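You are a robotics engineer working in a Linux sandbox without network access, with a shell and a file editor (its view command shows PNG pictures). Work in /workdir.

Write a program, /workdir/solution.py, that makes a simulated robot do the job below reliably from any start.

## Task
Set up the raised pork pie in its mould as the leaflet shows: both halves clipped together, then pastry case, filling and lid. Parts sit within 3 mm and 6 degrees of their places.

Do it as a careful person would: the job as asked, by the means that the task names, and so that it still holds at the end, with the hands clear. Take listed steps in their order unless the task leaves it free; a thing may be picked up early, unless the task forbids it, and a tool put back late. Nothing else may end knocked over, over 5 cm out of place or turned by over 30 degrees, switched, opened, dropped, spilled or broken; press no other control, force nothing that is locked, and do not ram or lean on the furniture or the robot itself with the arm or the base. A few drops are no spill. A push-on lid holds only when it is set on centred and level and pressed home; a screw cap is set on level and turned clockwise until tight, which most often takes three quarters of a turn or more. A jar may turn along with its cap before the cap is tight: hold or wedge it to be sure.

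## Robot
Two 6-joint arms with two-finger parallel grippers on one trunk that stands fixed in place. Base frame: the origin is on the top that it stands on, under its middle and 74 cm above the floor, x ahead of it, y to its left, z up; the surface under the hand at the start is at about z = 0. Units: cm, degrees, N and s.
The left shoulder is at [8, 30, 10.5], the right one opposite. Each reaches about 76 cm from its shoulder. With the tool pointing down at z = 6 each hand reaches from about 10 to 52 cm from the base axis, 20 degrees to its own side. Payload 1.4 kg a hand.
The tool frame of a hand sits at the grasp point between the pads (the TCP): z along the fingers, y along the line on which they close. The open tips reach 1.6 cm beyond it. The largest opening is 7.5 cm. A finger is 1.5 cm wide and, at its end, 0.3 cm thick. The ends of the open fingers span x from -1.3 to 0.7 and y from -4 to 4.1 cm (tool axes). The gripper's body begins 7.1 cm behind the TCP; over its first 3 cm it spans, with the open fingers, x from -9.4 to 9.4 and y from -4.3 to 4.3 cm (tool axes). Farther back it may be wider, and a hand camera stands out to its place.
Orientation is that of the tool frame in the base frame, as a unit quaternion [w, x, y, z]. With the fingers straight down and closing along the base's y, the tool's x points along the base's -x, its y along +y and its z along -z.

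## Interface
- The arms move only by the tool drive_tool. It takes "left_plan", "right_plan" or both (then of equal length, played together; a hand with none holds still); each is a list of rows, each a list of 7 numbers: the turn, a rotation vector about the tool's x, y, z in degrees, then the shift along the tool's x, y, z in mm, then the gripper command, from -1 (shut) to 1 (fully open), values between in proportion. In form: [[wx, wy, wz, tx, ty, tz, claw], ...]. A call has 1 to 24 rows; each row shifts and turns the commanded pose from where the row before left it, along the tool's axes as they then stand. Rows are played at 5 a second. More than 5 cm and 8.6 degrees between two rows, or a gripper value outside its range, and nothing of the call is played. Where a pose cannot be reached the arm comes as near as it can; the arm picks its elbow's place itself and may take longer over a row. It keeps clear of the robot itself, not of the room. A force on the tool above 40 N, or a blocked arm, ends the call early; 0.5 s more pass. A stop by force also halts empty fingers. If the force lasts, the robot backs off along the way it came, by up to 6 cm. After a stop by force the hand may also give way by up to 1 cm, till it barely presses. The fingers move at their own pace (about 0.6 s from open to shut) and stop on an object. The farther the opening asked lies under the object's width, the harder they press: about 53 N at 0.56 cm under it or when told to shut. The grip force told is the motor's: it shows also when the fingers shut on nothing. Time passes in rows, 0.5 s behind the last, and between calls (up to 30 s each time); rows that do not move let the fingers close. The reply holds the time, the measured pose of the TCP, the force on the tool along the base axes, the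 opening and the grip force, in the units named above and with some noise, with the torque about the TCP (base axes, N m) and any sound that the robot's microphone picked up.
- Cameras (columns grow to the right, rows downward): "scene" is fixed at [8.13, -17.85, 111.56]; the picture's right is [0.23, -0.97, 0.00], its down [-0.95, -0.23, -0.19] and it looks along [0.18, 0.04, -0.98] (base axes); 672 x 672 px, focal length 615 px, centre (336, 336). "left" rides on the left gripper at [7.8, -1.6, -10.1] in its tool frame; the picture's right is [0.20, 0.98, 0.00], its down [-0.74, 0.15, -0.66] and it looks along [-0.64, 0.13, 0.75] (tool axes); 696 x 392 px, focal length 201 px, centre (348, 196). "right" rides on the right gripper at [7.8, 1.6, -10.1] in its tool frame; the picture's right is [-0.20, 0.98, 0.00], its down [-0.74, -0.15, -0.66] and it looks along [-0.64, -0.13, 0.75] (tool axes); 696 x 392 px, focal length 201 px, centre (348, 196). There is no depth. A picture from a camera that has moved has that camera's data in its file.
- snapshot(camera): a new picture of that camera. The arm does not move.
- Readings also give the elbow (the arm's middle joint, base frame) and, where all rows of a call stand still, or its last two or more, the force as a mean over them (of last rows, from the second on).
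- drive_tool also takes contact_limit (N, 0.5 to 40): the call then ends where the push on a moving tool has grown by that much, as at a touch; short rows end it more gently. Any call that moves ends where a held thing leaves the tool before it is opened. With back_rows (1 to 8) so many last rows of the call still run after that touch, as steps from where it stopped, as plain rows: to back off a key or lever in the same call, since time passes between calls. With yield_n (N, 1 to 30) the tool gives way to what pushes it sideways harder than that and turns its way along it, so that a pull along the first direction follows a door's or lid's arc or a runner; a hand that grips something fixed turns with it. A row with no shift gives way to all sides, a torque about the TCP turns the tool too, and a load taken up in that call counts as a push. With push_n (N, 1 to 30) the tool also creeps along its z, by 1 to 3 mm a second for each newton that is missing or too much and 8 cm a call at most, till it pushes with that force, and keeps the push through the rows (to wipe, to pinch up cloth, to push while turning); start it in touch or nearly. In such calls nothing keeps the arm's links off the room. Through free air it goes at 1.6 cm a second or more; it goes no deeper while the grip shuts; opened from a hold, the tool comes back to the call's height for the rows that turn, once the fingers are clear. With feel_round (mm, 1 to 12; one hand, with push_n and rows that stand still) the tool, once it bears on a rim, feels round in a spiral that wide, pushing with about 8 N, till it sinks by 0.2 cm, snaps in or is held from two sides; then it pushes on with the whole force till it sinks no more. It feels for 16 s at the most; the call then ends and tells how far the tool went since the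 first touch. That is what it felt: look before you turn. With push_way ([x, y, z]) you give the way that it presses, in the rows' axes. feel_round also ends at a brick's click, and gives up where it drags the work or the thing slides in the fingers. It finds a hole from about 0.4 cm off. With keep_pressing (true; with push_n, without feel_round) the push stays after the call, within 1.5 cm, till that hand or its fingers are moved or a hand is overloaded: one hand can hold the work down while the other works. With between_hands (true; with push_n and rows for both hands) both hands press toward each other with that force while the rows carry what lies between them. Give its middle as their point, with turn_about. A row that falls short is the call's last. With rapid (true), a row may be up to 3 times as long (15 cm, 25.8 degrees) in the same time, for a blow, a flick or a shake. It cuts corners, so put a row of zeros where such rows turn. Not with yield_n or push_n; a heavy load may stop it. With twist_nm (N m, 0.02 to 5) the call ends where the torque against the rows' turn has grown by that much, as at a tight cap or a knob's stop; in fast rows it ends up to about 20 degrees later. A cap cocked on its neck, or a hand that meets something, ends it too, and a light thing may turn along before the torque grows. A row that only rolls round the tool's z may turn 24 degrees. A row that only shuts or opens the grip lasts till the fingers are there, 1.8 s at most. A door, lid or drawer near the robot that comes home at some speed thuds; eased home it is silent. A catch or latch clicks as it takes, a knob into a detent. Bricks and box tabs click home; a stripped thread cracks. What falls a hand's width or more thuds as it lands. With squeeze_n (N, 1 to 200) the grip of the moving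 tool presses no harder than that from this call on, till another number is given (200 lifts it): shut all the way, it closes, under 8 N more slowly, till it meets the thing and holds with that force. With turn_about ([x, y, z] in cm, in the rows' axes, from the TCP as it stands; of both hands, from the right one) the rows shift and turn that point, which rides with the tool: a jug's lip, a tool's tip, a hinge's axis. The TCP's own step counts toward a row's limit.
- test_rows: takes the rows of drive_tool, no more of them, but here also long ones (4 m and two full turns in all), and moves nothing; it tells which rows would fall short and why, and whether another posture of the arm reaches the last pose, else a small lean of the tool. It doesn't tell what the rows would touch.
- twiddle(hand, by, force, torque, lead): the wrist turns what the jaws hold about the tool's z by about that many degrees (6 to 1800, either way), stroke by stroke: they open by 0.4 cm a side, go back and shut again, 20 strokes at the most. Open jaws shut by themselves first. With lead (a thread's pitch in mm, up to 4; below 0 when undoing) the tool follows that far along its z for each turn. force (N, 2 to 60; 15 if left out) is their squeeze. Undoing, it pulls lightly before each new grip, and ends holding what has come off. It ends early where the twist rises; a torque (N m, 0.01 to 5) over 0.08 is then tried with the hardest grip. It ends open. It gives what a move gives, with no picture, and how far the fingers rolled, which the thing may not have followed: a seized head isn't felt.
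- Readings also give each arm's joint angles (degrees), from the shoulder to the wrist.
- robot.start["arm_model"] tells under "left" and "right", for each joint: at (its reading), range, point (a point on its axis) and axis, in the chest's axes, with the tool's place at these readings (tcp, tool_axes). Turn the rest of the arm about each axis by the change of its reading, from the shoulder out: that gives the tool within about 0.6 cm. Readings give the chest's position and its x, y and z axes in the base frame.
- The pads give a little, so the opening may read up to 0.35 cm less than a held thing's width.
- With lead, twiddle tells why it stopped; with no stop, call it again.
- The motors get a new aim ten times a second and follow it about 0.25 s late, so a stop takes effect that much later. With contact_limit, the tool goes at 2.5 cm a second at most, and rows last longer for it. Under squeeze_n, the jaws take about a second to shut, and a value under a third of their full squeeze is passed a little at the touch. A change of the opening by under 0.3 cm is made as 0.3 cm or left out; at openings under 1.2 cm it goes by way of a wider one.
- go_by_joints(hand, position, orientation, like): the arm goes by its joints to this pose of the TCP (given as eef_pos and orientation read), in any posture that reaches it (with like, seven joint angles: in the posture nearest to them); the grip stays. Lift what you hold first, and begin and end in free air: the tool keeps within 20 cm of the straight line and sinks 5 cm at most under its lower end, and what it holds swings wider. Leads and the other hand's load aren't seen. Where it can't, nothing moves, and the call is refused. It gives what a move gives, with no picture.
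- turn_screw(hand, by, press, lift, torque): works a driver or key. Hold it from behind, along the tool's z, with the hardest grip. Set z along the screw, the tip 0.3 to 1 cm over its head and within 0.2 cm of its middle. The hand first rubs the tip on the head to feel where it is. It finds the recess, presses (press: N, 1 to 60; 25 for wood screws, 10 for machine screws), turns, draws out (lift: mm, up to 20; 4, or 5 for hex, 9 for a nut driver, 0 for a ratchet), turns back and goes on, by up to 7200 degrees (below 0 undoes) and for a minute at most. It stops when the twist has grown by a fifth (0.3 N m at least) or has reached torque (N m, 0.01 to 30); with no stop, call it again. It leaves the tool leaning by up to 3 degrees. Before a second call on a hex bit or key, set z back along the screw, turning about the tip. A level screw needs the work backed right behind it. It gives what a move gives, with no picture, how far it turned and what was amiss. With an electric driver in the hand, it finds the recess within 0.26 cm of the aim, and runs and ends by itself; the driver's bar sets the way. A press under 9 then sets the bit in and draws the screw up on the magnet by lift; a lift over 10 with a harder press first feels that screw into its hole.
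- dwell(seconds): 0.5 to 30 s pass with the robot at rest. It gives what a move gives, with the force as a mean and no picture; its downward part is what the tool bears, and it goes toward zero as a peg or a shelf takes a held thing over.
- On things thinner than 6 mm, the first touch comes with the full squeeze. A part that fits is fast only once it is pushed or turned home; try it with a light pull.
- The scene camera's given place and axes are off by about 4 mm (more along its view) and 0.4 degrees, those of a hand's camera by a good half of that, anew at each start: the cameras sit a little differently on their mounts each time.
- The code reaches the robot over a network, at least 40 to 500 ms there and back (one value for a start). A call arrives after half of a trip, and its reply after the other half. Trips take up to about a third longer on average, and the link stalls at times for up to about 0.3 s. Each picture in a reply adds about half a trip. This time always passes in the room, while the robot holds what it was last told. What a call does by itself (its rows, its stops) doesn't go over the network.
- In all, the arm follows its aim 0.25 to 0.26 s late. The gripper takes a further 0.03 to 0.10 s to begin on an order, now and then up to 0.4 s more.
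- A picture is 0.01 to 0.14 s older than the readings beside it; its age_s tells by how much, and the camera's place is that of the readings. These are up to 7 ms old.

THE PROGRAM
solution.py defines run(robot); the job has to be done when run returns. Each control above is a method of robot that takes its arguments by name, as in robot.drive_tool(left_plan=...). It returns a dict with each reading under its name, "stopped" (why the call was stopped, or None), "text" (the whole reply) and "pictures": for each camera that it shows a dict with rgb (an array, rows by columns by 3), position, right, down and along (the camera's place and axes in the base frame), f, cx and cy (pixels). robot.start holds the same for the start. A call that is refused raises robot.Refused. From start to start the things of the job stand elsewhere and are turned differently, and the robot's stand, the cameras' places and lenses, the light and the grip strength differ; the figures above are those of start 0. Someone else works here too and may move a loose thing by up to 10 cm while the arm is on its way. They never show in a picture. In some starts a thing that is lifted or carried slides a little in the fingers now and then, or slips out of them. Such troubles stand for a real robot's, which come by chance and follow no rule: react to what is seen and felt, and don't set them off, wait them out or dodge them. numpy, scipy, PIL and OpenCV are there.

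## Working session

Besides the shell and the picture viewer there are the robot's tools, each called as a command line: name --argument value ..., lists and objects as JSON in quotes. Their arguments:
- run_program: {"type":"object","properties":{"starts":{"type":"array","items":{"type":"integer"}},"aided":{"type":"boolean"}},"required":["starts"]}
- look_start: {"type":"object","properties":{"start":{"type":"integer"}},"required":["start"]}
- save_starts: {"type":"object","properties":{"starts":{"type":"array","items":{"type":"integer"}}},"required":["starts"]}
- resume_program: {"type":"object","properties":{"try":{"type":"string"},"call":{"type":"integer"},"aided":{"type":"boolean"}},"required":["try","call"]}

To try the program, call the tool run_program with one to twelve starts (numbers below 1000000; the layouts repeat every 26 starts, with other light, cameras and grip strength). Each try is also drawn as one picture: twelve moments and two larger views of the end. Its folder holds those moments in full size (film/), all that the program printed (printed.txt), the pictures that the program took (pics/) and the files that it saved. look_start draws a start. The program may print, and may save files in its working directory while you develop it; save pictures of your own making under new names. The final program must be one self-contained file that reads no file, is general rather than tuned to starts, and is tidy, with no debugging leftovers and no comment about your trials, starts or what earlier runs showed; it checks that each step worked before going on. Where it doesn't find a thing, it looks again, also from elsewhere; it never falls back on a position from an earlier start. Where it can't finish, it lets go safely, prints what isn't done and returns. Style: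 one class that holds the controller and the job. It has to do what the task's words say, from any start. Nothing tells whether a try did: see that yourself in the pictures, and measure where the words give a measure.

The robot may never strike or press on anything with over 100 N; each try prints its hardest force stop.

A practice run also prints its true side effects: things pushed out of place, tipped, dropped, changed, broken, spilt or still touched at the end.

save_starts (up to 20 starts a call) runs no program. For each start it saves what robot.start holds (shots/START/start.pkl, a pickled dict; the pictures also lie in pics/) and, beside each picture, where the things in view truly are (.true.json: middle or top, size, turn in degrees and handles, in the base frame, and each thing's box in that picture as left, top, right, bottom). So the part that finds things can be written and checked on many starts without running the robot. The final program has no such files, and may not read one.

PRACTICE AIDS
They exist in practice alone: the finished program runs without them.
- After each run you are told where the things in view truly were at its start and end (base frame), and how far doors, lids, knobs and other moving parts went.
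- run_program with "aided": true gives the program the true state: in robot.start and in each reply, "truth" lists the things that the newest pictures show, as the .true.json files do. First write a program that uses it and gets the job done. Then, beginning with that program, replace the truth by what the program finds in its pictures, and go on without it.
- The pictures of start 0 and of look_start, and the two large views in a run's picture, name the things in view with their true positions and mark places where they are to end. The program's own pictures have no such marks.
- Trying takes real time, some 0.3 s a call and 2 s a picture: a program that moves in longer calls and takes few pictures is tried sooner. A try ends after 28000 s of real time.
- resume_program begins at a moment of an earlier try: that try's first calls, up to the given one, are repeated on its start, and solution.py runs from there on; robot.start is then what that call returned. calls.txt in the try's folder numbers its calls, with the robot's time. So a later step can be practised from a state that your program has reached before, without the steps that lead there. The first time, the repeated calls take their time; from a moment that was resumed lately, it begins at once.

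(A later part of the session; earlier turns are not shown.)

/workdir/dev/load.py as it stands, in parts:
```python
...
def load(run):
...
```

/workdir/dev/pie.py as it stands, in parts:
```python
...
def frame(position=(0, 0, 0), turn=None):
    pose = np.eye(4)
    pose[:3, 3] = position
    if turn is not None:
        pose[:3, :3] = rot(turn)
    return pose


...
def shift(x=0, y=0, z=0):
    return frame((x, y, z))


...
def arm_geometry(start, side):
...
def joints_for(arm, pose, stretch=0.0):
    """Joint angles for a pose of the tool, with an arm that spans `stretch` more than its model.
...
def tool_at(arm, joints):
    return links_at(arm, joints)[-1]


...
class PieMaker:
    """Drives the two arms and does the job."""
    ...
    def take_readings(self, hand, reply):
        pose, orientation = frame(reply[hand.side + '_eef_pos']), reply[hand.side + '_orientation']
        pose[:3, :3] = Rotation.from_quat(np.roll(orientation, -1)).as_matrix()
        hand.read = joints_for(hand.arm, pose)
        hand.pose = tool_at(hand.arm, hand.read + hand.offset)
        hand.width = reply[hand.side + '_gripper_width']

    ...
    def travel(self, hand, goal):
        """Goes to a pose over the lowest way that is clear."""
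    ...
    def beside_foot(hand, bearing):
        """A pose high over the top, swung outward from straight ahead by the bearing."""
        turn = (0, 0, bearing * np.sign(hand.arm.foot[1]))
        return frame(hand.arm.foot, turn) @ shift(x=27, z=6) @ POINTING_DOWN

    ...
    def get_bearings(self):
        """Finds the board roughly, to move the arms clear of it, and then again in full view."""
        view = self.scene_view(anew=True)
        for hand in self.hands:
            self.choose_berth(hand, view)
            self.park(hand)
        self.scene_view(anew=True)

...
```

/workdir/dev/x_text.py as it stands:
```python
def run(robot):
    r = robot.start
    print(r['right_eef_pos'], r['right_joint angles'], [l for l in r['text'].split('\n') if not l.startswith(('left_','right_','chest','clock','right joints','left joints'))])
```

resume_program --try "061_start2013" --call 33

```text
start 2013: the program ran to its end; ended at 112 s after 0 calls; force stops 0; side effects: gm half0 is still touched; picture: runs/084_start2013/film.png
truly, at the start (base frame, cm): mould half middle [27.2, -3.0, 4.1], turned -90.0 degrees; mould half middle [42.9, -18.6, 4.1], turned 95.0 degrees; mould clip middle [19.5, -9.0, 4.3], turned -90.0 degrees; mould clip middle [19.5, -35.0, 4.3], turned -90.0 degrees; pastry case middle [38.2, -38.2, 4.3], turned 165.0 degrees; pork filling middle [15.7, -42.1, 3.6], turned 149.0 degrees; pastry lid middle [28.5, -42.0, 3.7], turned -90.0 degrees; mould base middle [29.0, -22.0, 1.9], turned -90.0 degrees; red prep board middle [29.0, -22.0, 1.8], turned -90.0 degrees
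truly, at the end (base frame, cm): mould half middle [31.4, -22.2, 4.7], turned -90.0 degrees; mould half middle [42.9, -18.6, 4.1], turned 94.0 degrees; mould clip middle [19.5, -9.0, 4.3], turned -90.0 degrees; mould clip middle [19.5, -35.0, 4.3], turned -90.0 degrees; pastry case middle [38.2, -38.2, 4.3], turned 165.0 degrees; pork filling middle [15.7, -42.1, 3.6], turned 149.0 degrees; pastry lid middle [28.5, -42.0, 3.7], turned -90.0 degrees; mould base middle [29.0, -22.0, 1.9], turned -90.0 degrees; red prep board middle [29.0, -22.0, 1.8], turned -90.0 degrees; pork pie leaflet middle [57.3, -24.9, 13.3], turned -93.0 degrees
[32.92, -22.08, 6.8] [17.3, -4.9, 0.0, 121.7, 51.4, 77.4, -72.5] []
```

resume_program --try "061_start2013" --call 35

```text
start 2013: the program ran to its end; ended at 114 s after 0 calls; force stops 0; side effects: gm half0 is still touched; picture: runs/085_start2013/film.png
truly, at the start (base frame, cm): mould half middle [27.2, -3.0, 4.1], turned -90.0 degrees; mould half middle [42.9, -18.6, 4.1], turned 95.0 degrees; mould clip middle [19.5, -9.0, 4.3], turned -90.0 degrees; mould clip middle [19.5, -35.0, 4.3], turned -90.0 degrees; pastry case middle [38.2, -38.2, 4.3], turned 165.0 degrees; pork filling middle [15.7, -42.1, 3.6], turned 149.0 degrees; pastry lid middle [28.5, -42.0, 3.7], turned -90.0 degrees; mould base middle [29.0, -22.0, 1.9], turned -90.0 degrees; red prep board middle [29.0, -22.0, 1.8], turned -90.0 degrees
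truly, at the end (base frame, cm): mould half middle [31.4, -22.2, 4.7], turned -90.0 degrees; mould half middle [42.9, -18.6, 4.1], turned 94.0 degrees; mould clip middle [19.5, -9.0, 4.3], turned -90.0 degrees; mould clip middle [19.5, -35.0, 4.3], turned -90.0 degrees; pastry case middle [38.2, -38.2, 4.3], turned 165.0 degrees; pork filling middle [15.7, -42.1, 3.6], turned 149.0 degrees; pastry lid middle [28.5, -42.0, 3.7], turned -90.0 degrees; mould base middle [29.0, -22.0, 1.9], turned -90.0 degrees; red prep board middle [29.0, -22.0, 1.8], turned -90.0 degrees; pork pie leaflet middle [57.3, -24.9, 13.3], turned -93.0 degrees
[32.9, -22.06, 6.79] [17.4, -4.8, 0.0, 121.7, 51.4, 77.4, -72.5] []
```

resume_program --try "061_start2013" --call 37

```text
start 2013: the program ran to its end; ended at 117 s after 0 calls; force stops 0; side effects: gm half0 is still touched; picture: runs/086_start2013/film.png
truly, at the start (base frame, cm): mould half middle [27.2, -3.0, 4.1], turned -90.0 degrees; mould half middle [42.9, -18.6, 4.1], turned 95.0 degrees; mould clip middle [19.5, -9.0, 4.3], turned -90.0 degrees; mould clip middle [19.5, -35.0, 4.3], turned -90.0 degrees; pastry case middle [38.2, -38.2, 4.3], turned 165.0 degrees; pork filling middle [15.7, -42.1, 3.6], turned 149.0 degrees; pastry lid middle [28.5, -42.0, 3.7], turned -90.0 degrees; mould base middle [29.0, -22.0, 1.9], turned -90.0 degrees; red prep board middle [29.0, -22.0, 1.8], turned -90.0 degrees
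truly, at the end (base frame, cm): mould half middle [31.4, -22.2, 4.7], turned -90.0 degrees; mould half middle [42.9, -18.6, 4.1], turned 94.0 degrees; mould clip middle [19.5, -9.0, 4.3], turned -90.0 degrees; mould clip middle [19.5, -35.0, 4.3], turned -90.0 degrees; pastry case middle [38.2, -38.2, 4.3], turned 165.0 degrees; pork filling middle [15.7, -42.1, 3.6], turned 149.0 degrees; pastry lid middle [28.5, -42.0, 3.7], turned -90.0 degrees; mould base middle [29.0, -22.0, 1.9], turned -90.0 degrees; red prep board middle [29.0, -22.0, 1.8], turned -90.0 degrees; pork pie leaflet middle [57.3, -24.9, 13.3], turned -93.0 degrees
[32.88, -22.03, 6.8] [17.5, -4.9, 0.0, 121.7, 51.4, 77.5, -72.5] []
```

```bash
cd /workdir && grep -h '!!' runs/*/dev.log | sed 's/^ *[0-9]* *//' | sed 's/[0-9.]\+/N/g' | sort | uniq -c | sort -rn | head -20; grep -c 'short' runs/05[6-9]*/dev.log runs/06*/dev.log runs/07*/dev.log; cat > solution.py <<'E'
def run(robot):
    r = robot.start
    print(r['text'], r.get('stopped'))
E
```

```text
      9 !! right hand out of reach, approached as far as the arm can: row N (row N: the arm would meet the robot's body; short by N cm and N degrees)
      4 !! right hand out of reach, approached as far as the arm can: row N (row N: joint N at its end (N is at the shoulder); short by N cm and N degrees)
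      3 !! left hand out of reach, approached as far as the arm can: row N (row N: joint N, N at its end (N is at the shoulder); short by N cm and N degrees)
      3 !! left hand out of reach, approached as far as the arm can: row N (row N: joint N at its end (N is at the shoulder); short by N cm and N degrees)
      1 !! left hand out of reach, approached as far as the arm can: row N (row N: joint N, N, N at its end (N is at the shoulder); short by N cm and N degrees)
runs/056_start208/dev.log:0
runs/056_start211/dev.log:0
runs/056_start212/dev.log:0
runs/056_start213/dev.log:0
runs/056_start219/dev.log:0
runs/056_start221/dev.log:0
runs/056_start222/dev.log:0
runs/056_start226/dev.log:0
runs/056_start228/dev.log:0
runs/056_start230/dev.log:0
runs/056_start232/dev.log:0
runs/056_start233/dev.log:0
runs/057_start152/dev.log:0
runs/057_start211/dev.log:0
runs/059_start197/dev.log:0
runs/060_start197/dev.log:0
runs/071_start2013/dev.log:0
runs/071_start245/dev.log:0
```

resume_program --try "061_start2013" --call 35

```text
start 2013: the program ran to its end; ended at 114 s after 0 calls; force stops 0; side effects: gm half0 is still touched; picture: runs/087_start2013/film.png
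truly, at the start (base frame, cm): mould half middle [27.2, -3.0, 4.1], turned -90.0 degrees; mould half middle [42.9, -18.6, 4.1], turned 95.0 degrees; mould clip middle [19.5, -9.0, 4.3], turned -90.0 degrees; mould clip middle [19.5, -35.0, 4.3], turned -90.0 degrees; pastry case middle [38.2, -38.2, 4.3], turned 165.0 degrees; pork filling middle [15.7, -42.1, 3.6], turned 149.0 degrees; pastry lid middle [28.5, -42.0, 3.7], turned -90.0 degrees; mould base middle [29.0, -22.0, 1.9], turned -90.0 degrees; red prep board middle [29.0, -22.0, 1.8], turned -90.0 degrees
truly, at the end (base frame, cm): mould half middle [31.4, -22.2, 4.7], turned -90.0 degrees; mould half middle [42.9, -18.6, 4.1], turned 94.0 degrees; mould clip middle [19.5, -9.0, 4.3], turned -90.0 degrees; mould clip middle [19.5, -35.0, 4.3], turned -90.0 degrees; pastry case middle [38.2, -38.2, 4.3], turned 165.0 degrees; pork filling middle [15.7, -42.1, 3.6], turned 149.0 degrees; pastry lid middle [28.5, -42.0, 3.7], turned -90.0 degrees; mould base middle [29.0, -22.0, 1.9], turned -90.0 degrees; red prep board middle [29.0, -22.0, 1.8], turned -90.0 degrees; pork pie leaflet middle [57.3, -24.9, 13.3], turned -93.0 degrees
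clock: 114.4
left_eef_pos: [1.32, 56.66, 16.57]
left_orientation: [0.0, 0.766, -0.643, -0.001]
left_force: [0.6, -0.1, -0.4]
left_wrist_torque: [0.01, -0.01, -0.02]
left_gripper_width: 7.5
left_grasp_force: 0.1
left_joint angles: [-99.9, 9.9, 0.0, 84.5, 85.4, 90.1, 0.0]
left_elbow: [4.91, 36.4, 36.49]
right_eef_pos: [32.9, -22.06, 6.79]
right_orientation: [-0.141, 0.706, -0.692, -0.05]
right_force: [-0.2, 0.0, 0.5]
right_wrist_torque: [-0.08, 0.01, 0.02]
right_gripper_width: 0.28
right_grasp_force: 52.9
right_joint angles: [17.4, -4.8, 0.0, 121.7, 51.4, 77.4, -72.5]
right_elbow: [5.78, -30.08, 36.8]
right joints allow a turn about the tool's z of: [200.0, -40.0]
chest position: [0.0, -0.02, 10.51]
chest axes: [[1.0, 0.0, 0.0], [0.0, 1.0, 0.0], [0.0, 0.0, 1.0]] None
```

```bash
cd /workdir; ls -la runs/*/calls.pkl | awk '{print $5,$9}' | tail -30; cat dev/rep.py; cat dev/t_cmd.py; cat dev/x_dump.py; ls runs/07[2-6]_start2013
```

```text
7905323 runs/014_start4/calls.pkl
16462302 runs/015_start4/calls.pkl
4728139 runs/018_start4/calls.pkl
4728154 runs/018_start40/calls.pkl
12941587 runs/023_start21/calls.pkl
16473275 runs/049_start149/calls.pkl
29127897 runs/071_start2013/calls.pkl
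26654331 runs/071_start245/calls.pkl
"""replay helper: world(run) -> iterate looks with a PieMaker set to the recorded state"""
import sys,pickle,glob
from dbg import *
class Fake:
    def __init__(s,st):s.start=st
KK={k.name.split()[1]:k for k in(BASE,HALF,CLIP,CASE,FILLING,LID)}
def looks(run):
    d=glob.glob(f'/workdir/runs/{run}')+glob.glob(f'/workdir/runs/{run}*');d=d[0];st,calls=pickle.load(open(d+'/calls.pkl','rb'));m=PieMaker(Fake(st))
    for s in pickle.load(open(d+'/states.pkl','rb')):
        r=calls[s['call']-1][2]
        if s['side'] not in r.get('pictures',{}):continue
        h=[h for h in m.hands if h.side==s['side']][0];m.board=s['board'];todo=list(s['parts'])
        for o in m.hands:o.part=None
        for p in [m.base]+m.parts:
            e=next((e for e in todo if e[0]==p.kind.name.split()[1]),None);p.pose,p.placed=None,False
            if e:p.pose,p.placed=e[1:];todo=[x for x in todo if x is not e]
        h.pose,h.width,h.mount=s['tool'],s['width'],inv(s['tool'])@s['cam'];h.read=joints_for(h.arm,h.pose);h.offset=np.zeros(6)
        v=view_of(r['pictures'][s['side']],m.gains[s['side']]);v.pose=s['cam'];v.covers=v.blockers=[]
        v.riders=[(a,inv(h.mount)@b) for a,b in m.hand_covers(h)]
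        if s['held']:
            k=KK[s['held'][0]];h.part=next(p for p in m.parts if p.kind is k and p.pose is None);h.hold=inv(h.pose)@s['held'][1];h.grasp=s['grasp'];h.mesh=k.mesh;h.sunk=h.bumped=False
        yield s['call'],m,h,v,r.get('truth'),s
import sys,pickle,glob
from pie import *
np.set_printoptions(precision=2,suppress=True,linewidth=200)
d=glob.glob('../runs/'+sys.argv[1]+'*')[0];side=sys.argv[2];a,b=int(sys.argv[3]),int(sys.argv[4])
start,calls=pickle.load(open(d+'/calls.pkl','rb'))
arm=arm_geometry(start,side)
def P(r):
    T=frame(r[side+'_eef_pos']);T[:3,:3]=Rotation.from_quat(np.roll(r[side+'_orientation'],-1)).as_matrix();return T
T=P(start)
for i,(n,k,r) in enumerate(calls,1):
    if n!='drive_tool' or side+'_plan' not in k:continue
    lo=99
    for row in k[side+'_plan']:
        T=T@frame(np.array(row[3:6])/10,row[:3]);lo=min(lo,slack(arm,T))
    if a<=i<=b:print(i,len(k[side+'_plan']),'cmd',joints_for(arm,T).round(1),'read-cmd',joints_for(arm,P(r))-joints_for(arm,T),'slack %.1f'%lo,r['stopped'],'%.1f'%r['clock'])
    if a<=i<=b and len(sys.argv)>5:print(r['text'][:1500])
import pickle
def run(robot):
    pickle.dump((robot.start, robot.dwell(seconds=0.5)), open('dump.pkl', 'wb'))
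runs/072_start2013:
calls.txt
dump.pkl
film
film.png
pics
printed.txt
solution.py

runs/073_start2013:
calls.txt
dump.pkl
film
film.png
pics
printed.txt
solution.py

runs/074_start2013:
calls.txt
dump.pkl
film
film.png
pics
printed.txt
solution.py

runs/075_start2013:
calls.txt
dump.pkl
film
film.png
pics
printed.txt
solution.py

runs/076_start2013:
calls.txt
dump.pkl
film
film.png
pics
printed.txt
solution.py
```

```bash
cd /workdir/dev && python3 t_cmd.py 071_start2013 right 1 80 | cut -c1-130; python3 - <<'E'
import pickle
for r in range(72,77):
    a,b=pickle.load(open(f'/workdir/runs/0{r}_start2013/dump.pkl','rb'))
    print(r,b['clock'],b['right_eef_pos'],b['right_joint angles'],b['right_force'],b['right_gripper_width'])
E
```

```text
2 24 cmd [-116.7   10.1   85.8   82.     0.1  -10.9] read-cmd [ 0.49  0.66 -0.72 -0.05 -0.18 -0.09] slack 6.0 None 6.0
3 16 cmd [-130.    10.1   84.5   85.6   -0.     0. ] read-cmd [ 0.18 -0.37  0.46 -0.24  0.    0.02] slack 2.3 None 9.9
8 24 cmd [-75.9  10.7  85.9  78.5  -2.2 -11.6] read-cmd [-0.05 -0.3   0.53  0.29  0.5   0.36] slack 3.4 None 54.5
9 24 cmd [  1.1  14.8  84.5  73.8  -4.8 -27.9] read-cmd [-0.35 -0.22  0.09  0.37  0.15  0.57] slack 9.7 None 60.0
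10 24 cmd [ 51.2  16.7  85.6  70.   -6.2 -38.4] read-cmd [-0.14  0.38 -0.75  0.59 -0.08  0.06] slack 14.4 None 65.4
12 16 cmd [ 52.7  15.5  94.1  58.6  -8.  -37.7] read-cmd [-0.05  0.55 -0.21  0.51  0.35 -0.06] slack 18.5 None 71.9
14 13 cmd [ 51.9  16.4  99.8  51.9  -8.2 -37.1] read-cmd [ 0.01 -0.14 -0.36  0.5   0.17 -0.21] slack 29.9 None 75.5
16 11 cmd [ 51.9  16.6  99.8  51.9  -8.2 -37.1] read-cmd [-0.08 -0.41 -0.04  0.09  0.07 -0.27] slack 36.0 None 78.7
18 8 cmd [ 51.9  16.6  99.8  51.9  -8.2 -37.1] read-cmd [-0.09 -0.39 -0.06  0.09  0.06 -0.28] slack 36.1 None 81.5
19 13 cmd [ 51.8  15.   93.9  58.4  -8.2 -37.4] read-cmd [-0.1   0.44  0.5  -0.19  0.21 -0.02] slack 29.4 None 84.7
21 19 cmd [ 19.3  -1.6 104.4  69.4 -11.6 -70.7] read-cmd [ 0.09  0.53 -0.07  0.03  0.36  0.1 ] slack 18.4 None 89.6
23 6 cmd [ 18.5  -2.5 104.8  68.5 -11.5 -71.7] read-cmd [-0.1   0.56 -0.13  0.32  0.23 -0.2 ] slack 19.2 None 92.2
25 18 cmd [ 19.5  -3.5 118.9  53.7 -10.6 -70.5] read-cmd [-0.11  0.37 -0.09  0.53 -0.21 -0.28] slack 20.1 None 96.9
27 10 cmd [ 20.9  -3.5 118.9  53.9  -8.9 -68.9] read-cmd [-0.22  0.39 -0.06  0.12 -0.   -0.37] slack 34.0 None 100.1
29 11 cmd [ 19.5  -3.5 118.9  54.1 -10.6 -70.5] read-cmd [-0.24  0.36 -0.03 -0.11  0.5  -0.01] slack 33.7 None 103.5
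31 10 cmd [ 20.8  -3.5 118.9  54.1  -9.2 -69.6] read-cmd [-0.2   0.36  0.01 -0.09  0.1  -0.  ] slack 33.9 None 106.6
33 12 cmd [ 20.8  -1.  118.9  54.1  -9.2 -69.6] read-cmd [-0.17 -0.94  0.1  -0.1   0.06  0.  ] slack 33.9 None 110.2
34 10 cmd [ 20.8  -2.3 118.9  54.1  -9.2 -69.6] read-cmd [-0.33 -0.08 -0.06  0.1  -0.06 -0.28] slack 33.9 None 112.8
35 11 cmd [ 20.8  -2.3 118.9  55.3 -10.  -69.3] read-cmd [-0.16 -0.05  0.06 -0.22  0.39 -0.28] slack 32.5 None 115.9
37 9 cmd [ 20.8  -1.5 118.9  55.3 -10.  -69.3] read-cmd [-0.05 -0.38  0.07 -0.31  0.38 -0.21] slack 32.7 None 118.9
38 3 cmd [ 20.8  -1.5 118.9  55.3 -10.  -69.3] read-cmd [-0.07 -0.4   0.04 -0.26  0.38 -0.23] slack 32.7 None 120.3
39 15 cmd [ 20.8  -3.8 110.8  64.3  -9.6 -69.6] read-cmd [-0.12  0.27  0.23 -0.01 -0.02 -0.03] slack 23.5 None 124.0
41 24 cmd [-29.7   0.1 100.4  71.8  -6.6 -45.5] read-cmd [ 0.59 -0.31  0.38 -0.35 -0.25 -0.02] slack 16.2 None 131.5
42 24 cmd [-108.1    3.7   92.2   77.3   -2.4  -10.6] read-cmd [ 0.    0.19  0.71 -0.47 -0.39 -0.73] slack 10.7 None 136.9
43 17 cmd [-130.3    6.2   88.5   81.5   -1.5   -1.6] read-cmd [ 0.02 -0.34  0.35 -0.2  -0.08  0.03] slack 6.3 None 140.9
45 24 cmd [-74.9  10.8  85.9  76.1  -5.4 -27.8] read-cmd [-0.37 -0.77  0.67  0.25  0.39  0.19] slack 7.4 None 146.9
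46 24 cmd [  2.   17.7  81.5  74.1 -10.3 -67. ] read-cmd [-0.1  -1.1   1.39 -0.08  0.49  0.41] slack 12.0 None 152.6
47 14 cmd [ 20.   18.7  82.4  72.8 -11.3 -76.2] read-cmd [-0.06 -0.01 -0.33  0.42  0.1  -0.02] slack 14.0 None 156.0
49 13 cmd [ 19.9  18.3  89.7  65.1 -10.9 -74.8] read-cmd [ 0.03  0.48 -0.51  0.71 -0.2  -0.09] slack 15.8 None 163.2
51 13 cmd [ 19.7  19.9  95.4  58.4 -11.1 -75. ] read-cmd [ 0.07 -0.23 -0.35  0.49 -0.07 -0.03] slack 23.4 None 166.7
54 8 cmd [ 19.7  19.9  95.4  58.4 -11.1 -75. ] read-cmd [ 0.06 -0.2  -0.37  0.37 -0.12 -0.02] slack 29.6 None 169.8
55 13 cmd [ 19.8  18.6  89.1  65.2 -11.2 -75.2] read-cmd [-0.04  0.88  0.23  0.04 -0.06  0.11] slack 22.6 None 173.1
57 24 cmd [ 26.4 -17.  116.8  72.9 -11.  -65.1] read-cmd [-0.04  0.64 -0.34 -0.27 -0.06 -0.27] slack 12.0 None 179.1
58 6 cmd [ 26.3 -16.9 117.5  72.6 -11.1 -65.3] read-cmd [ 0.07  0.15 -0.11  0.23 -0.04 -0.05] slack 14.9 None 180.9
60 17 cmd [ 26.9 -14.1 128.4  59.5 -10.4 -63.8] read-cmd [ 0.21 -0.35  0.31  0.23 -0.44  0.08] slack 16.2 None 185.7
62 10 cmd [ 26.5 -14.1 128.4  59.5 -10.4 -63.8] read-cmd [ 0.23 -0.16  0.19  0.26 -0.31  0.12] slack 28.5 None 188.9
64 12 cmd [ 26.5 -11.8 128.4  59.5 -10.4 -63.8] read-cmd [ 0.38 -0.76 -0.28  0.63 -0.37  0.2 ] slack 28.5 None 192.4
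65 10 cmd [ 26.5 -12.9 128.4  59.5 -10.4 -63.8] read-cmd [ 0.35 -0.33 -0.33  0.57 -0.41  0.17] slack 28.5 None 195.1
66 10 cmd [ 26.5 -12.9 128.4  58.2  -9.2 -65. ] read-cmd [ 0.28 -0.28 -0.28  1.09 -0.55  0.4 ] slack 28.5 None 197.8
68 10 cmd [ 26.5 -12.9 128.4  58.   -9.1 -65. ] read-cmd [ 0.34 -0.21 -0.15  0.63 -0.6   0.41] slack 29.8 None 200.9
70 10 cmd [ 26.5 -12.9 128.4  57.4  -8.9 -64.8] read-cmd [ 0.45 -0.12 -0.1   0.86 -0.37  0.81] slack 30.0 None 204.2
72 9 cmd [ 26.5 -12.  128.4  57.4  -8.9 -64.8] read-cmd [ 0.4  -0.54 -0.15  0.92 -0.34  0.72] slack 30.6 None 207.2
73 3 cmd [ 26.5 -12.  128.4  57.4  -8.9 -64.8] read-cmd [ 0.18 -0.66 -0.1   0.83 -0.45  0.27] slack 30.6 None 208.6
74 15 cmd [ 26.5 -14.1 119.3  67.8  -9.4 -64.8] read-cmd [ 0.24  0.01  0.35 -0.1  -0.04  0.32] slack 20.1 None 212.3
72 219.8 [39.73, -19.01, 13.21] [19.7, 12.8, 0.0, 87.8, 71.3, 79.0, -76.0] [1.4, -0.5, 0.0] 7.5
73 227.6 [39.69, -18.92, 10.3] [19.8, 12.8, 0.0, 94.4, 64.4, 79.0, -74.6] [-0.8, -0.8, 0.0] 2.58
74 190.1 [30.62, -20.78, 12.67] [22.9, -7.8, 0.0, 110.6, 69.6, 79.0, -81.9] [0.8, -0.8, -0.5] 7.5
75 205.9 [-12.28, -51.36, 15.32] [-130.9, 8.8, 0.0, 88.1, 79.7, 88.8, -2.3] [0.6, 0.0, -0.4] 7.5
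76 21.1 [-11.33, -50.71, 16.51] [-129.9, 9.9, 0.0, 84.7, 85.5, 90.0, 0.0] [-0.2, -0.6, 0.1] 7.5
```

```bash
cd /workdir && cp dev/x_text.py solution.py
```

```text
(no output)
```

resume_program --try "061_start2013" --call 60

```text
start 2013: the program ran to its end; ended at 175 s after 0 calls; force stops 0; side effects: none; picture: runs/088_start2013/film.png
truly, at the start (base frame, cm): mould half middle [27.2, -3.0, 4.1], turned -90.0 degrees; mould half middle [42.9, -18.6, 4.1], turned 95.0 degrees; mould clip middle [19.5, -9.0, 4.3], turned -90.0 degrees; mould clip middle [19.5, -35.0, 4.3], turned -90.0 degrees; pastry case middle [38.2, -38.2, 4.3], turned 165.0 degrees; pork filling middle [15.7, -42.1, 3.6], turned 149.0 degrees; pastry lid middle [28.5, -42.0, 3.7], turned -90.0 degrees; mould base middle [29.0, -22.0, 1.9], turned -90.0 degrees; red prep board middle [29.0, -22.0, 1.8], turned -90.0 degrees
truly, at the end (base frame, cm): mould half middle [30.3, -22.2, 4.5], turned -91.0 degrees; mould half middle [42.9, -18.6, 4.1], turned 94.0 degrees; mould clip middle [19.5, -9.0, 4.3], turned -90.0 degrees; mould clip middle [19.5, -35.0, 4.3], turned -90.0 degrees; pastry case middle [38.2, -38.2, 4.3], turned 165.0 degrees; pork filling middle [15.7, -42.1, 3.6], turned 149.0 degrees; pastry lid middle [28.5, -42.0, 3.7], turned -90.0 degrees
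[-11.51, -51.18, 18.48] [-128.9, 6.1, 0.0, 83.6, 84.2, 90.9, -0.7] []
```

resume_program --try "061_start2013" --call 58

```text
start 2013: the program ran to its end; ended at 166 s after 0 calls; force stops 0; side effects: none; picture: runs/089_start2013/film.png
truly, at the start (base frame, cm): mould half middle [27.2, -3.0, 4.1], turned -90.0 degrees; mould half middle [42.9, -18.6, 4.1], turned 95.0 degrees; mould clip middle [19.5, -9.0, 4.3], turned -90.0 degrees; mould clip middle [19.5, -35.0, 4.3], turned -90.0 degrees; pastry case middle [38.2, -38.2, 4.3], turned 165.0 degrees; pork filling middle [15.7, -42.1, 3.6], turned 149.0 degrees; pastry lid middle [28.5, -42.0, 3.7], turned -90.0 degrees; mould base middle [29.0, -22.0, 1.9], turned -90.0 degrees; red prep board middle [29.0, -22.0, 1.8], turned -90.0 degrees
truly, at the end (base frame, cm): mould half middle [30.3, -22.2, 4.5], turned -91.0 degrees; mould half middle [42.9, -18.6, 4.1], turned 94.0 degrees; mould clip middle [19.5, -9.0, 4.3], turned -90.0 degrees; mould clip middle [19.5, -35.0, 4.3], turned -90.0 degrees; pastry case middle [38.2, -38.2, 4.3], turned 165.0 degrees; pastry lid middle [28.5, -42.0, 3.7], turned -90.0 degrees; mould base middle [28.9, -22.1, 1.9], turned -89.0 degrees; red prep board middle [29.0, -22.0, 1.8], turned -90.0 degrees; pork pie leaflet middle [57.3, -24.9, 13.3], turned -93.0 degrees
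[28.38, -42.43, 13.59] [-26.8, -3.7, 0.0, 104.6, 72.3, 81.8, -50.1] []
```

resume_program --try "061_start2013" --call 59

```text
start 2013: the program ran to its end; ended at 171 s after 0 calls; force stops 0; side effects: none; picture: runs/090_start2013/film.png
truly, at the start (base frame, cm): mould half middle [27.2, -3.0, 4.1], turned -90.0 degrees; mould half middle [42.9, -18.6, 4.1], turned 95.0 degrees; mould clip middle [19.5, -9.0, 4.3], turned -90.0 degrees; mould clip middle [19.5, -35.0, 4.3], turned -90.0 degrees; pastry case middle [38.2, -38.2, 4.3], turned 165.0 degrees; pork filling middle [15.7, -42.1, 3.6], turned 149.0 degrees; pastry lid middle [28.5, -42.0, 3.7], turned -90.0 degrees; mould base middle [29.0, -22.0, 1.9], turned -90.0 degrees; red prep board middle [29.0, -22.0, 1.8], turned -90.0 degrees
truly, at the end (base frame, cm): mould half middle [30.3, -22.2, 4.5], turned -91.0 degrees; mould half middle [42.9, -18.6, 4.1], turned 94.0 degrees; mould clip middle [19.5, -9.0, 4.3], turned -90.0 degrees; mould clip middle [19.5, -35.0, 4.3], turned -90.0 degrees; pastry case middle [38.2, -38.2, 4.3], turned 165.0 degrees; pork filling middle [15.7, -42.1, 3.6], turned 149.0 degrees; pastry lid middle [28.5, -42.0, 3.7], turned -90.0 degrees
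[-2.21, -56.22, 17.41] [-105.8, 3.2, 0.0, 89.2, 79.2, 89.7, -10.8] []
```

resume_program --try "061_start2013" --call 63

```text
start 2013: the program ran to its end; ended at 187 s after 0 calls; force stops 0; side effects: none; picture: runs/091_start2013/film.png
truly, at the start (base frame, cm): mould half middle [27.2, -3.0, 4.1], turned -90.0 degrees; mould half middle [42.9, -18.6, 4.1], turned 95.0 degrees; mould clip middle [19.5, -9.0, 4.3], turned -90.0 degrees; mould clip middle [19.5, -35.0, 4.3], turned -90.0 degrees; pastry case middle [38.2, -38.2, 4.3], turned 165.0 degrees; pork filling middle [15.7, -42.1, 3.6], turned 149.0 degrees; pastry lid middle [28.5, -42.0, 3.7], turned -90.0 degrees; mould base middle [29.0, -22.0, 1.9], turned -90.0 degrees; red prep board middle [29.0, -22.0, 1.8], turned -90.0 degrees
truly, at the end (base frame, cm): mould half middle [30.3, -22.2, 4.5], turned -91.0 degrees; mould half middle [42.9, -18.6, 4.1], turned 94.0 degrees; mould clip middle [19.5, -9.0, 4.3], turned -90.0 degrees; mould clip middle [19.5, -35.0, 4.3], turned -90.0 degrees; pastry case middle [38.2, -38.2, 4.3], turned 165.0 degrees; pork filling middle [15.7, -42.1, 3.6], turned 149.0 degrees; pastry lid middle [28.5, -42.0, 3.7], turned -90.0 degrees; mould base middle [28.9, -22.1, 1.9], turned -89.0 degrees; red prep board middle [29.0, -22.0, 1.8], turned -90.0 degrees; pork pie leaflet middle [57.3, -24.9, 13.3], turned -93.0 degrees
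[31.57, -21.69, 12.62] [20.6, -2.2, 0.0, 105.2, 73.8, 79.4, -80.8] []
```

resume_program --try "061_start2013" --call 56

```text
start 2013: the program ran to its end; ended at 154 s after 0 calls; force stops 0; side effects: none; picture: runs/092_start2013/film.png
truly, at the start (base frame, cm): mould half middle [27.2, -3.0, 4.1], turned -90.0 degrees; mould half middle [42.9, -18.6, 4.1], turned 95.0 degrees; mould clip middle [19.5, -9.0, 4.3], turned -90.0 degrees; mould clip middle [19.5, -35.0, 4.3], turned -90.0 degrees; pastry case middle [38.2, -38.2, 4.3], turned 165.0 degrees; pork filling middle [15.7, -42.1, 3.6], turned 149.0 degrees; pastry lid middle [28.5, -42.0, 3.7], turned -90.0 degrees; mould base middle [29.0, -22.0, 1.9], turned -90.0 degrees; red prep board middle [29.0, -22.0, 1.8], turned -90.0 degrees
truly, at the end (base frame, cm): mould half middle [30.3, -22.2, 4.5], turned -91.0 degrees; mould half middle [42.9, -18.6, 4.1], turned 94.0 degrees; mould clip middle [19.5, -9.0, 4.3], turned -90.0 degrees; mould clip middle [19.5, -35.0, 4.3], turned -90.0 degrees; pastry case middle [38.2, -38.2, 4.3], turned 165.0 degrees; pork filling middle [15.7, -42.1, 3.6], turned 149.0 degrees; pastry lid middle [28.5, -42.0, 3.7], turned -90.0 degrees; mould base middle [28.9, -22.1, 1.9], turned -89.0 degrees; red prep board middle [29.0, -22.0, 1.8], turned -90.0 degrees; pork pie leaflet middle [57.3, -24.9, 13.3], turned -93.0 degrees
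[30.83, -22.19, 9.45] [17.8, -4.7, 0.0, 114.8, 64.3, 76.3, -72.9] []
```

```bash
cd /workdir/dev && python3 - <<'E'
import pickle
from pie import *
np.set_printoptions(precision=2,suppress=True,linewidth=200)
st,calls=pickle.load(open('../runs/071_start2013/calls.pkl','rb'))
arm=arm_geometry(st,'right')
def P(p,q):
    T=frame(p);T[:3,:3]=Rotation.from_quat(np.roll(q,-1)).as_matrix();return T
print(joints_for(arm,P([32.9, -22.06, 6.79],[-0.141, 0.706, -0.692, -0.05])))
for i in (10,21,25,31,39,43,47,49):
    r=calls[i-1][2];print(i,r['right_eef_pos'],r['right_joint angles'],joints_for(arm,P(r['right_eef_pos'],r['right_orientation'])))
for k in range(72,77):
    a,r=pickle.load(open(f'/workdir/runs/0{k}_start2013/dump.pkl','rb'))
    print(r['clock'],r['right_eef_pos'],r['right_joint angles'],joints_for(arm,P(r['right_eef_pos'],r['right_orientation'])), {c:p['position'] for c,p in a['pictures'].items()})
for s in pickle.load(open('../runs/071_start2013/states.pkl','rb')):
    j=s['call']-1
    while 'right_eef_pos' not in calls[j][2]: j-=1
    r=calls[j][2];T=P(r['right_eef_pos'],r['right_orientation'])
    print(s['call'],'offset',joints_for(arm,s['tool'])-joints_for(arm,T),(s['tool']-T)[:3,3])
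E
sed -n 40,60p ../runs/071_start2013/dev.log | cut -c1-160
```

```text
[ 17.42  -4.83 121.73  51.32 -12.64 -72.42]
10 [28.5, -3.59, 12.09] [51.0, 17.0, 0.0, 84.9, 70.6, 83.6, -38.4] [ 51.05  17.05  84.88  70.55  -6.33 -38.29]
21 [33.06, -21.35, 12.64] [19.3, -1.1, 0.0, 104.3, 69.4, 78.7, -70.6] [ 19.41  -1.1  104.32  69.42 -11.29 -70.59]
25 [32.79, -21.6, 7.26] [19.3, -3.1, 0.0, 118.8, 54.3, 79.1, -70.9] [ 19.41  -3.14 118.85  54.27 -10.83 -70.78]
31 [32.75, -21.54, 7.26] [20.5, -3.1, 0.0, 118.9, 54.1, 80.9, -69.7] [ 20.56  -3.15 118.94  54.05  -9.07 -69.61]
39 [32.18, -21.5, 10.75] [20.7, -3.6, 0.0, 111.1, 64.3, 80.4, -69.6] [ 20.71  -3.5  111.03  64.33  -9.63 -69.59]
43 [-11.12, -50.76, 16.48] [-130.3, 5.9, 0.0, 88.7, 81.4, 88.4, -1.6] [-130.28    5.88   88.8    81.33   -1.61   -1.56]
47 [41.3, -18.24, 12.31] [19.9, 18.6, 0.0, 82.2, 73.1, 78.8, -76.2] [ 19.95  18.72  82.07  73.18 -11.17 -76.23]
49 [41.25, -18.28, 9.13] [19.9, 18.7, 0.0, 89.3, 65.8, 78.9, -75.0] [ 19.92  18.77  89.23  65.84 -11.1  -74.87]
219.8 [39.73, -19.01, 13.21] [19.7, 12.8, 0.0, 87.8, 71.3, 79.0, -76.0] [ 19.71  12.77  87.84  71.2  -11.04 -76.03] {'right': array([ 38.42, -29.09,  21.15])}
227.6 [39.69, -18.92, 10.3] [19.8, 12.8, 0.0, 94.4, 64.4, 79.0, -74.6] [ 19.85  12.76  94.47  64.33 -10.98 -74.64] {'right': array([ 38.18, -28.98,  18.2 ])}
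190.1 [30.62, -20.78, 12.67] [22.9, -7.8, 0.0, 110.6, 69.6, 79.0, -81.9] [ 22.99  -7.73 110.54  69.64 -10.98 -81.83] {'right': array([ 30.75, -30.89,  20.68])}
205.9 [-12.28, -51.36, 15.32] [-130.9, 8.8, 0.0, 88.1, 79.7, 88.8, -2.3] [-130.9     8.77   88.25   79.61   -1.16   -2.36] {'scene': array([ -2.26,  -2.3 , 110.71])}
21.1 [-11.33, -50.71, 16.51] [-129.9, 9.9, 0.0, 84.7, 85.5, 90.0, 0.0] [-129.93    9.79   84.82   85.39   -0.     -0.09] {'scene': array([ -2.26,  -2.3 , 110.71])}
11 offset [-1.21  1.22 -1.62  4.04  1.8  -0.07] [ 0.3  -1.61  0.11]
13 offset [-1.2   1.27 -1.63  4.15  1.83 -0.07] [ 0.35 -1.62 -0.01]
15 offset [-1.03  1.21 -1.65  4.19  1.81 -0.27] [ 0.28 -1.54 -0.  ]
17 offset [-0.9   1.24 -1.72  4.25  1.88 -0.03] [ 0.22 -1.49  0.  ]
20 offset [-0.93  1.23 -1.52  4.11  1.8  -0.12] [ 0.19 -1.53 -0.06]
22 offset [-0.82  2.12 -2.02  3.61  1.38  0.23] [-0.35 -0.97 -0.08]
24 offset [-0.74  2.13 -1.98  3.66  1.35  0.27] [-0.42 -0.93 -0.13]
26 offset [-0.94  2.05 -1.88  3.49  1.28  0.23] [-0.37 -1.   -0.14]
28 offset [-0.85  2.04 -1.91  3.48  1.4   0.28] [-0.34 -1.   -0.11]
30 offset [-0.89  2.01 -1.86  3.54  1.31  0.17] [-0.4  -1.   -0.13]
32 offset [-0.9   2.01 -1.87  3.51  1.42  0.28] [-0.36 -1.04 -0.12]
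36 offset [-0.87  1.97 -1.95  3.57  1.51  0.21] [-0.33 -1.04 -0.02]
40 offset [-0.89  1.9  -1.77  3.42  1.45  0.28] [-0.36 -1.04 -0.05]
48 offset [-0.49  2.08 -2.8   4.3   1.48  0.77] [-0.43 -0.95 -0.02]
50 offset [-0.35  2.25 -2.94  4.39  1.42  0.71] [-0.4  -0.82 -0.07]
52 offset [-0.39  2.31 -3.01  4.56  1.36  0.62] [-0.4  -0.83 -0.1 ]
53 offset [-0.38  2.31 -3.02  4.56  1.38  0.64] [-0.4  -0.82 -0.09]
56 offset [-0.31  2.26 -2.9   4.42  1.56  0.77] [-0.43 -0.84 -0.09]
59 offset [-1.29  1.83 -1.16  2.88  1.49 -0.21] [-0.24 -1.12 -0.05]
61 offset [-1.13  1.8  -1.19  2.76  1.56 -0.1 ] [-0.24 -1.09 -0.04]
63 offset [-1.02  1.76 -1.15  2.82  1.52 -0.17] [-0.3  -1.06 -0.04]
67 offset [-0.86  1.47 -0.89  2.59  1.61  0.09] [-0.35 -1.05 -0.06]
69 offset [-0.86  1.33 -0.79  2.58  1.64  0.12] [-0.38 -1.08 -0.07]
71 offset [-0.88  1.21 -0.69  2.48  1.69  0.19] [-0.37 -1.1  -0.07]
75 offset [-0.92  1.28 -0.79  2.63  1.69  0.04] [-0.34 -1.11 -0.05]
 43   glide r 3 [-11. -51.  17.] miss [ 0.02 -0.08  0.04]
 44  stock
 44  take half right 10.2 [-0.68 3.20 4.58|0.0 -10.0 0.0]  [ 19.  22.  92.  64. -10. -76.]
 47   glide r 3 [ 41. -19.  12.] miss [-0.03 -0.03  0.06]
 48  look r fix 0.35 brd 0.82
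 48  inspect half 0.40 [-3.64 15.45 1.50|0.0 0.0 -176.2] e(-0.1 0.1 0.0 -0 0/0)
 48  take half right 10.2 [-0.68 3.20 4.58|0.0 -10.0 0.0]  [ 19.  22.  92.  63. -10. -74.]
 49   glide r 1 [ 41. -19.   9.] miss [-0.08  0.07 -0.13]
 50  look r fix 0.15 brd 0.78 half 0.37/0.8[-3.54 15.43 -176.1] e(-0.1 0.0 0.0 -0 0/0)
 51   glide r 1 [ 41. -19.   6.] miss [-0.01  0.06 -0.08]
 52  look r fix 0.04 brd 0.78 half 0.39/0.8[-3.53 15.47 -176.7] e(-0.1 0.0 0.0 -1 0/0)
 53  look r fix 0.01 brd 0.79 half 0.39/0.8[-3.54 15.47 -176.7] e(-0.1 0.0 0.0 -1 0/0)
 54  fingers 0 -> 0.3 53.0 N
 55   glide r 1 [ 41. -19.   9.] miss [-0.    0.05 -0.42]
 56  look r fix 0.02 brd 0.83 held 0.41 at [-3.64 15.54 2.60|-0.2 1.7 -176.5] e(-0.1 0.1 0.1 -3 1/1) Fz-1.5
 58   glide r 3 [ 24. -23.  13.] miss [-0.03  0.06  0.  ]
 59  look r fix 0.20 brd 0.87 held 0.34 at [0.09 -1.12 6.55|-1.8 -1.5 -178.8] e(-0.0 0.1 0.1 -3 1/0) Fz-0.6 base 0.75/0.6[-0.07 -0.01 0.2] base 0.75/0.6[-0.07 -
 60   glide r 1 [ 25. -23.   7.] miss [-0.23  0.16 -0.04]
 61  look r fix 0.08 brd 0.87 held 0.33 at [-0.14 -0.89 0.81|-0.1 1.6 179.6] e(0.0 0.1 0.0 -3 1/1) Fz-1.0 base 0.71/0.6[-0.06 -0.06 0.3] base 0.71/0.6[-0.06 -0.
 62   nudge J1 -0.60(+0.17) J2 0.00(+0.20)
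 63  look r fix 0.06 brd 0.88 held 0.33 at [0.03 -0.83 0.82|-1.1 0.9 179.3] e(0.0 0.0 0.0 -4 1/1) Fz-0.8 base 0.72/0.6[-0.01 -0.05 0.3] base 0.72/0.6[-0.01 -0.0
```

resume_program --try "061_start2013" --call 64

```text
start 2013: the program ran to its end; ended at 189 s after 0 calls; force stops 0; side effects: none; picture: runs/093_start2013/film.png
truly, at the start (base frame, cm): mould half middle [27.2, -3.0, 4.1], turned -90.0 degrees; mould half middle [42.9, -18.6, 4.1], turned 95.0 degrees; mould clip middle [19.5, -9.0, 4.3], turned -90.0 degrees; mould clip middle [19.5, -35.0, 4.3], turned -90.0 degrees; pastry case middle [38.2, -38.2, 4.3], turned 165.0 degrees; pork filling middle [15.7, -42.1, 3.6], turned 149.0 degrees; pastry lid middle [28.5, -42.0, 3.7], turned -90.0 degrees; mould base middle [29.0, -22.0, 1.9], turned -90.0 degrees; red prep board middle [29.0, -22.0, 1.8], turned -90.0 degrees
truly, at the end (base frame, cm): mould half middle [30.3, -22.2, 4.5], turned -91.0 degrees; mould half middle [42.9, -18.6, 4.1], turned 94.0 degrees; mould clip middle [19.5, -9.0, 4.3], turned -90.0 degrees; mould clip middle [19.5, -35.0, 4.3], turned -90.0 degrees; pastry case middle [38.2, -38.2, 4.3], turned 165.0 degrees; pork filling middle [15.7, -42.1, 3.6], turned 149.0 degrees; pastry lid middle [28.5, -42.0, 3.7], turned -90.0 degrees; mould base middle [28.9, -22.1, 1.9], turned -89.0 degrees; red prep board middle [29.0, -22.0, 1.8], turned -90.0 degrees; pork pie leaflet middle [57.3, -24.9, 13.3], turned -93.0 degrees
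[31.09, -20.56, 12.58] [23.0, -2.7, 0.0, 105.8, 73.5, 79.0, -82.0] []
```

```bash
cd /workdir && cat > solution.py <<'E'
def run(robot):
    for k in range(2):
        r = robot.dwell(seconds=0.5)
        print(r['clock'], r['right_eef_pos'], r['right_joint angles'])
E
for r in 072 073 074 075; do head -3 runs/${r}_start2013/calls.txt; tail -2 runs/${r}_start2013/calls.txt; done; for r in 067 068; do tail -2 runs/${r}_start2013/calls.txt; cat runs/${r}_start2013/printed.txt; done
```

```text
1 0.2 s snapshot
2 6.5 s drive_tool
3 10.4 s drive_tool
73 218.5 s snapshot
74 219.8 s dwell
1 0.2 s snapshot
2 6.5 s drive_tool
3 10.4 s drive_tool
75 226.3 s snapshot
76 227.6 s dwell
1 0.2 s snapshot
2 6.5 s drive_tool
3 10.4 s drive_tool
65 188.9 s snapshot
66 190.1 s dwell
1 0.2 s snapshot
2 6.5 s drive_tool
3 10.4 s drive_tool
69 204.7 s snapshot
70 205.9 s dwell
77 227.7 s snapshot
78 228.0 s snapshot
227.6 [39.7, -18.92, 10.31] [-0.109, 0.734, -0.669, -0.051] 2.58 [19.8, 12.8, 0.0, 94.4, 64.4, 79.0, -74.6]
[('half', [30.6, -22.1, 4.4], -92.0, 0), ('half', [42.9, -18.6, 4.1], 95.0, 0), ('clip', [19.5, -9.0, 4.3], -90.0, 0), ('case', [38.2, -38.2, 4.3], 165.0, 0), ('filling', [15.7, -42.1, 3.6], 149.0, 0), ('lid', [28.5, -42.0, 3.7], -90.0, 0), ('base', [28.9, -22.0, 1.9], -90.0, 0), ('prep', [29.0, -22.0, 1.8], -90.0, 0), ('pie', [57.3, -24.9, 13.3], -93.0, 0)]
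79 231.5 s snapshot
80 231.7 s snapshot
231.3 [40.02, -18.87, 7.03] [-0.102, 0.735, -0.668, -0.055] 2.58 [19.7, 15.2, 0.0, 98.8, 58.6, 79.0, -75.1]
[('half', [30.6, -22.1, 4.4], -92.0, 0), ('half', [45.6, -18.4, 2.4], 87.0, 74), ('clip', [19.5, -9.0, 4.3], -90.0, 0), ('case', [38.2, -38.2, 4.3], 165.0, 0), ('filling', [15.7, -42.1, 3.6], 149.0, 0), ('lid', [28.5, -42.0, 3.7], -90.0, 0), ('base', [28.9, -22.0, 1.9], -90.0, 0), ('prep', [29.0, -22.0, 1.8], -90.0, 0), ('pie', [57.4, -25.0, 13.3], -93.0, 0)]
```

resume_program --try "061_start2013" --call 65

```text
start 2013: the program ran to its end; ended at 191 s after 2 calls; force stops 0; side effects: none; picture: runs/094_start2013/film.png
truly, at the start (base frame, cm): mould half middle [27.2, -3.0, 4.1], turned -90.0 degrees; mould half middle [42.9, -18.6, 4.1], turned 95.0 degrees; mould clip middle [19.5, -9.0, 4.3], turned -90.0 degrees; mould clip middle [19.5, -35.0, 4.3], turned -90.0 degrees; pastry case middle [38.2, -38.2, 4.3], turned 165.0 degrees; pork filling middle [15.7, -42.1, 3.6], turned 149.0 degrees; pastry lid middle [28.5, -42.0, 3.7], turned -90.0 degrees; mould base middle [29.0, -22.0, 1.9], turned -90.0 degrees; red prep board middle [29.0, -22.0, 1.8], turned -90.0 degrees
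truly, at the end (base frame, cm): mould half middle [30.6, -22.1, 4.4], turned -92.0 degrees; mould half middle [42.9, -18.6, 4.1], turned 95.0 degrees; mould clip middle [19.5, -9.0, 4.3], turned -90.0 degrees; mould clip middle [19.5, -35.0, 4.3], turned -90.0 degrees; pastry case middle [38.2, -38.2, 4.3], turned 165.0 degrees; pork filling middle [15.7, -42.1, 3.6], turned 149.0 degrees; pastry lid middle [28.5, -42.0, 3.7], turned -90.0 degrees; mould base middle [28.9, -22.0, 1.9], turned -90.0 degrees; red prep board middle [29.0, -22.0, 1.8], turned -90.0 degrees; pork pie leaflet middle [57.3, -24.9, 13.3], turned -93.0 degrees
190.1 [30.62, -20.78, 12.67] [22.9, -7.8, 0.0, 110.6, 69.6, 79.0, -81.9]
191.2 [30.62, -20.78, 12.67] [22.9, -7.8, 0.0, 110.6, 69.6, 79.0, -81.9]
```

```bash
cd /workdir; cd dev; python3 t_cmd.py 071_start245 right 1 30 | cut -c1-110; python3 t_cmd.py 071_start245 left 1 30 | cut -c1-110; cd ..; cat > dev/x_sync.py <<'E'
import sys
sys.path.insert(0,'/workdir/dev')
from pie import *
np.set_printoptions(precision=2,suppress=True,linewidth=200)
def sync(m,h,like=True):
    pose=tool_at(h.arm,h.aim);q=np.roll(Rotation.from_matrix(pose[:3,:3]).as_quat(),1)
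    r0=m.robot.dwell(seconds=0.5)
    try:r=m.robot.go_by_joints(hand=h.side,position=pose[:3,3].tolist(),orientation=q.tolist(),like=r0[h.side+'_joint angles'])
    except m.robot.Refused as e:print('REFUSED',e);return
    b=h.read.copy();m.take_readings(h,r)
    print(h.side,'dt %.1f'%(r['clock']-r0['clock']),'before',b-h.aim,'after',h.read-h.aim,r['stopped'],[l for l in r['text'].split('\n') if not l.startswith(('left_','right_','chest','clock','right joints','left joints'))])
def run(robot):
    m=PieMaker(robot);m.get_bearings()
    for h in m.hands:
        sync(m,h)
        h.aim=h.aim+np.array([1,-2,2,1,1,1.])
        g=m.beside_foot(h,20)
        m.travel(h,g);print('drifted',h.read-h.aim,h.sag)
        m.travel(h,h.berth);sync(m,h);h.sag=h.usual_sag=np.zeros(6)
        m.travel(h,g);print('synced',h.read-h.aim,h.sag)
        sync(m,h)
        m.travel(h,shift(x=15,z=-3)@g);print('far',h.read-h.aim,h.sag)
        sync(m,h)
        m.travel(h,h.berth)
E
cp dev/x_sync.py solution.py
```

```text
2 24 cmd [-116.7   10.1   85.8   82.     0.1  -11. ] read-cmd [ 0.09  0.54 -0.45 -0.4  -0.35 -0.48] slack 6.0 
3 16 cmd [-130.    10.1   84.5   85.6   -0.    -0. ] read-cmd [ 0.24 -0.12  0.03 -0.17  0.05  0.19] slack 2.2 
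8 24 cmd [-74.2  11.   85.5  78.7  -2.2 -12.1] read-cmd [-0.26 -0.57  0.62  0.19  0.61  0.27] slack 3.2 None 5
9 24 cmd [  5.1  15.3  84.1  73.8  -5.  -29.6] read-cmd [-0.35  0.14 -0.54  0.64  0.4   0.2 ] slack 9.5 None 5
10 22 cmd [ 50.1  16.8  85.4  70.2  -6.4 -39.3] read-cmd [-0.28  0.34 -0.38  0.68 -0.03 -0.13] slack 14.4 None
12 16 cmd [ 52.2  15.2  93.9  59.1  -8.6 -38.7] read-cmd [-0.34  0.74 -0.71  0.79  0.36 -0.09] slack 18.3 None
14 13 cmd [ 52.4  16.5  99.6  52.1  -8.4 -38.5] read-cmd [-0.32 -0.2  -0.36  0.29  0.1  -0.1 ] slack 29.5 None
17 8 cmd [ 52.4  16.5  99.6  52.1  -8.4 -38.5] read-cmd [-0.13 -0.12 -0.38  0.24  0.25 -0.01] slack 35.9 None 
18 13 cmd [ 52.5  14.8  93.5  58.8  -8.3 -38.5] read-cmd [-0.25  1.03 -0.05 -0.06  0.11 -0.11] slack 29.0 None
20 19 cmd [ 19.2  -2.4 104.8  69.1 -12.7 -71.8] read-cmd [-0.02  0.94 -0.33 -0.16  0.32  0.18] slack 18.7 None
22 6 cmd [ 18.5  -1.9 103.5  70.  -11.5 -72.3] read-cmd [-0.14  0.41  0.41 -0.4  -0.18 -0.06] slack 17.8 None 
24 18 cmd [ 19.5  -3.4 118.2  55.  -10.4 -71.5] read-cmd [-0.24  0.41 -0.3   0.46 -0.37 -0.28] slack 19.0 None
26 10 cmd [ 19.5  -3.4 118.8  54.6 -10.4 -71.5] read-cmd [-0.12  0.38  0.1  -0.17 -0.35 -0.16] slack 33.2 None
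27 10 cmd [ 19.5  -3.4 118.6  54.6 -10.4 -71.5] read-cmd [-0.18  0.41 -0.25  0.09 -0.36 -0.19] slack 33.4 None
29 12 cmd [ 19.5  -1.  118.6  54.6 -10.4 -71.5] read-cmd [-0.34 -0.31 -0.19 -0.01 -0.48 -0.25] slack 33.4 None
30 10 cmd [ 19.5  -1.8 118.6  54.6 -10.4 -71.5] read-cmd [-0.29  0.2  -0.   -0.08 -0.32 -0.19] slack 33.4 None
4 24 cmd [95.9  7.3 87.7 82.  -0.2  0.3] read-cmd [-0.13  0.97 -0.62 -0.12  0.05 -0.07] slack 4.8 None 15.2
5 12 cmd [100.   10.   84.6  85.6  -0.   -0. ] read-cmd [-0.13 -0.2   0.18 -0.22 -0.07  0.05] slack 2.3 None 1
```

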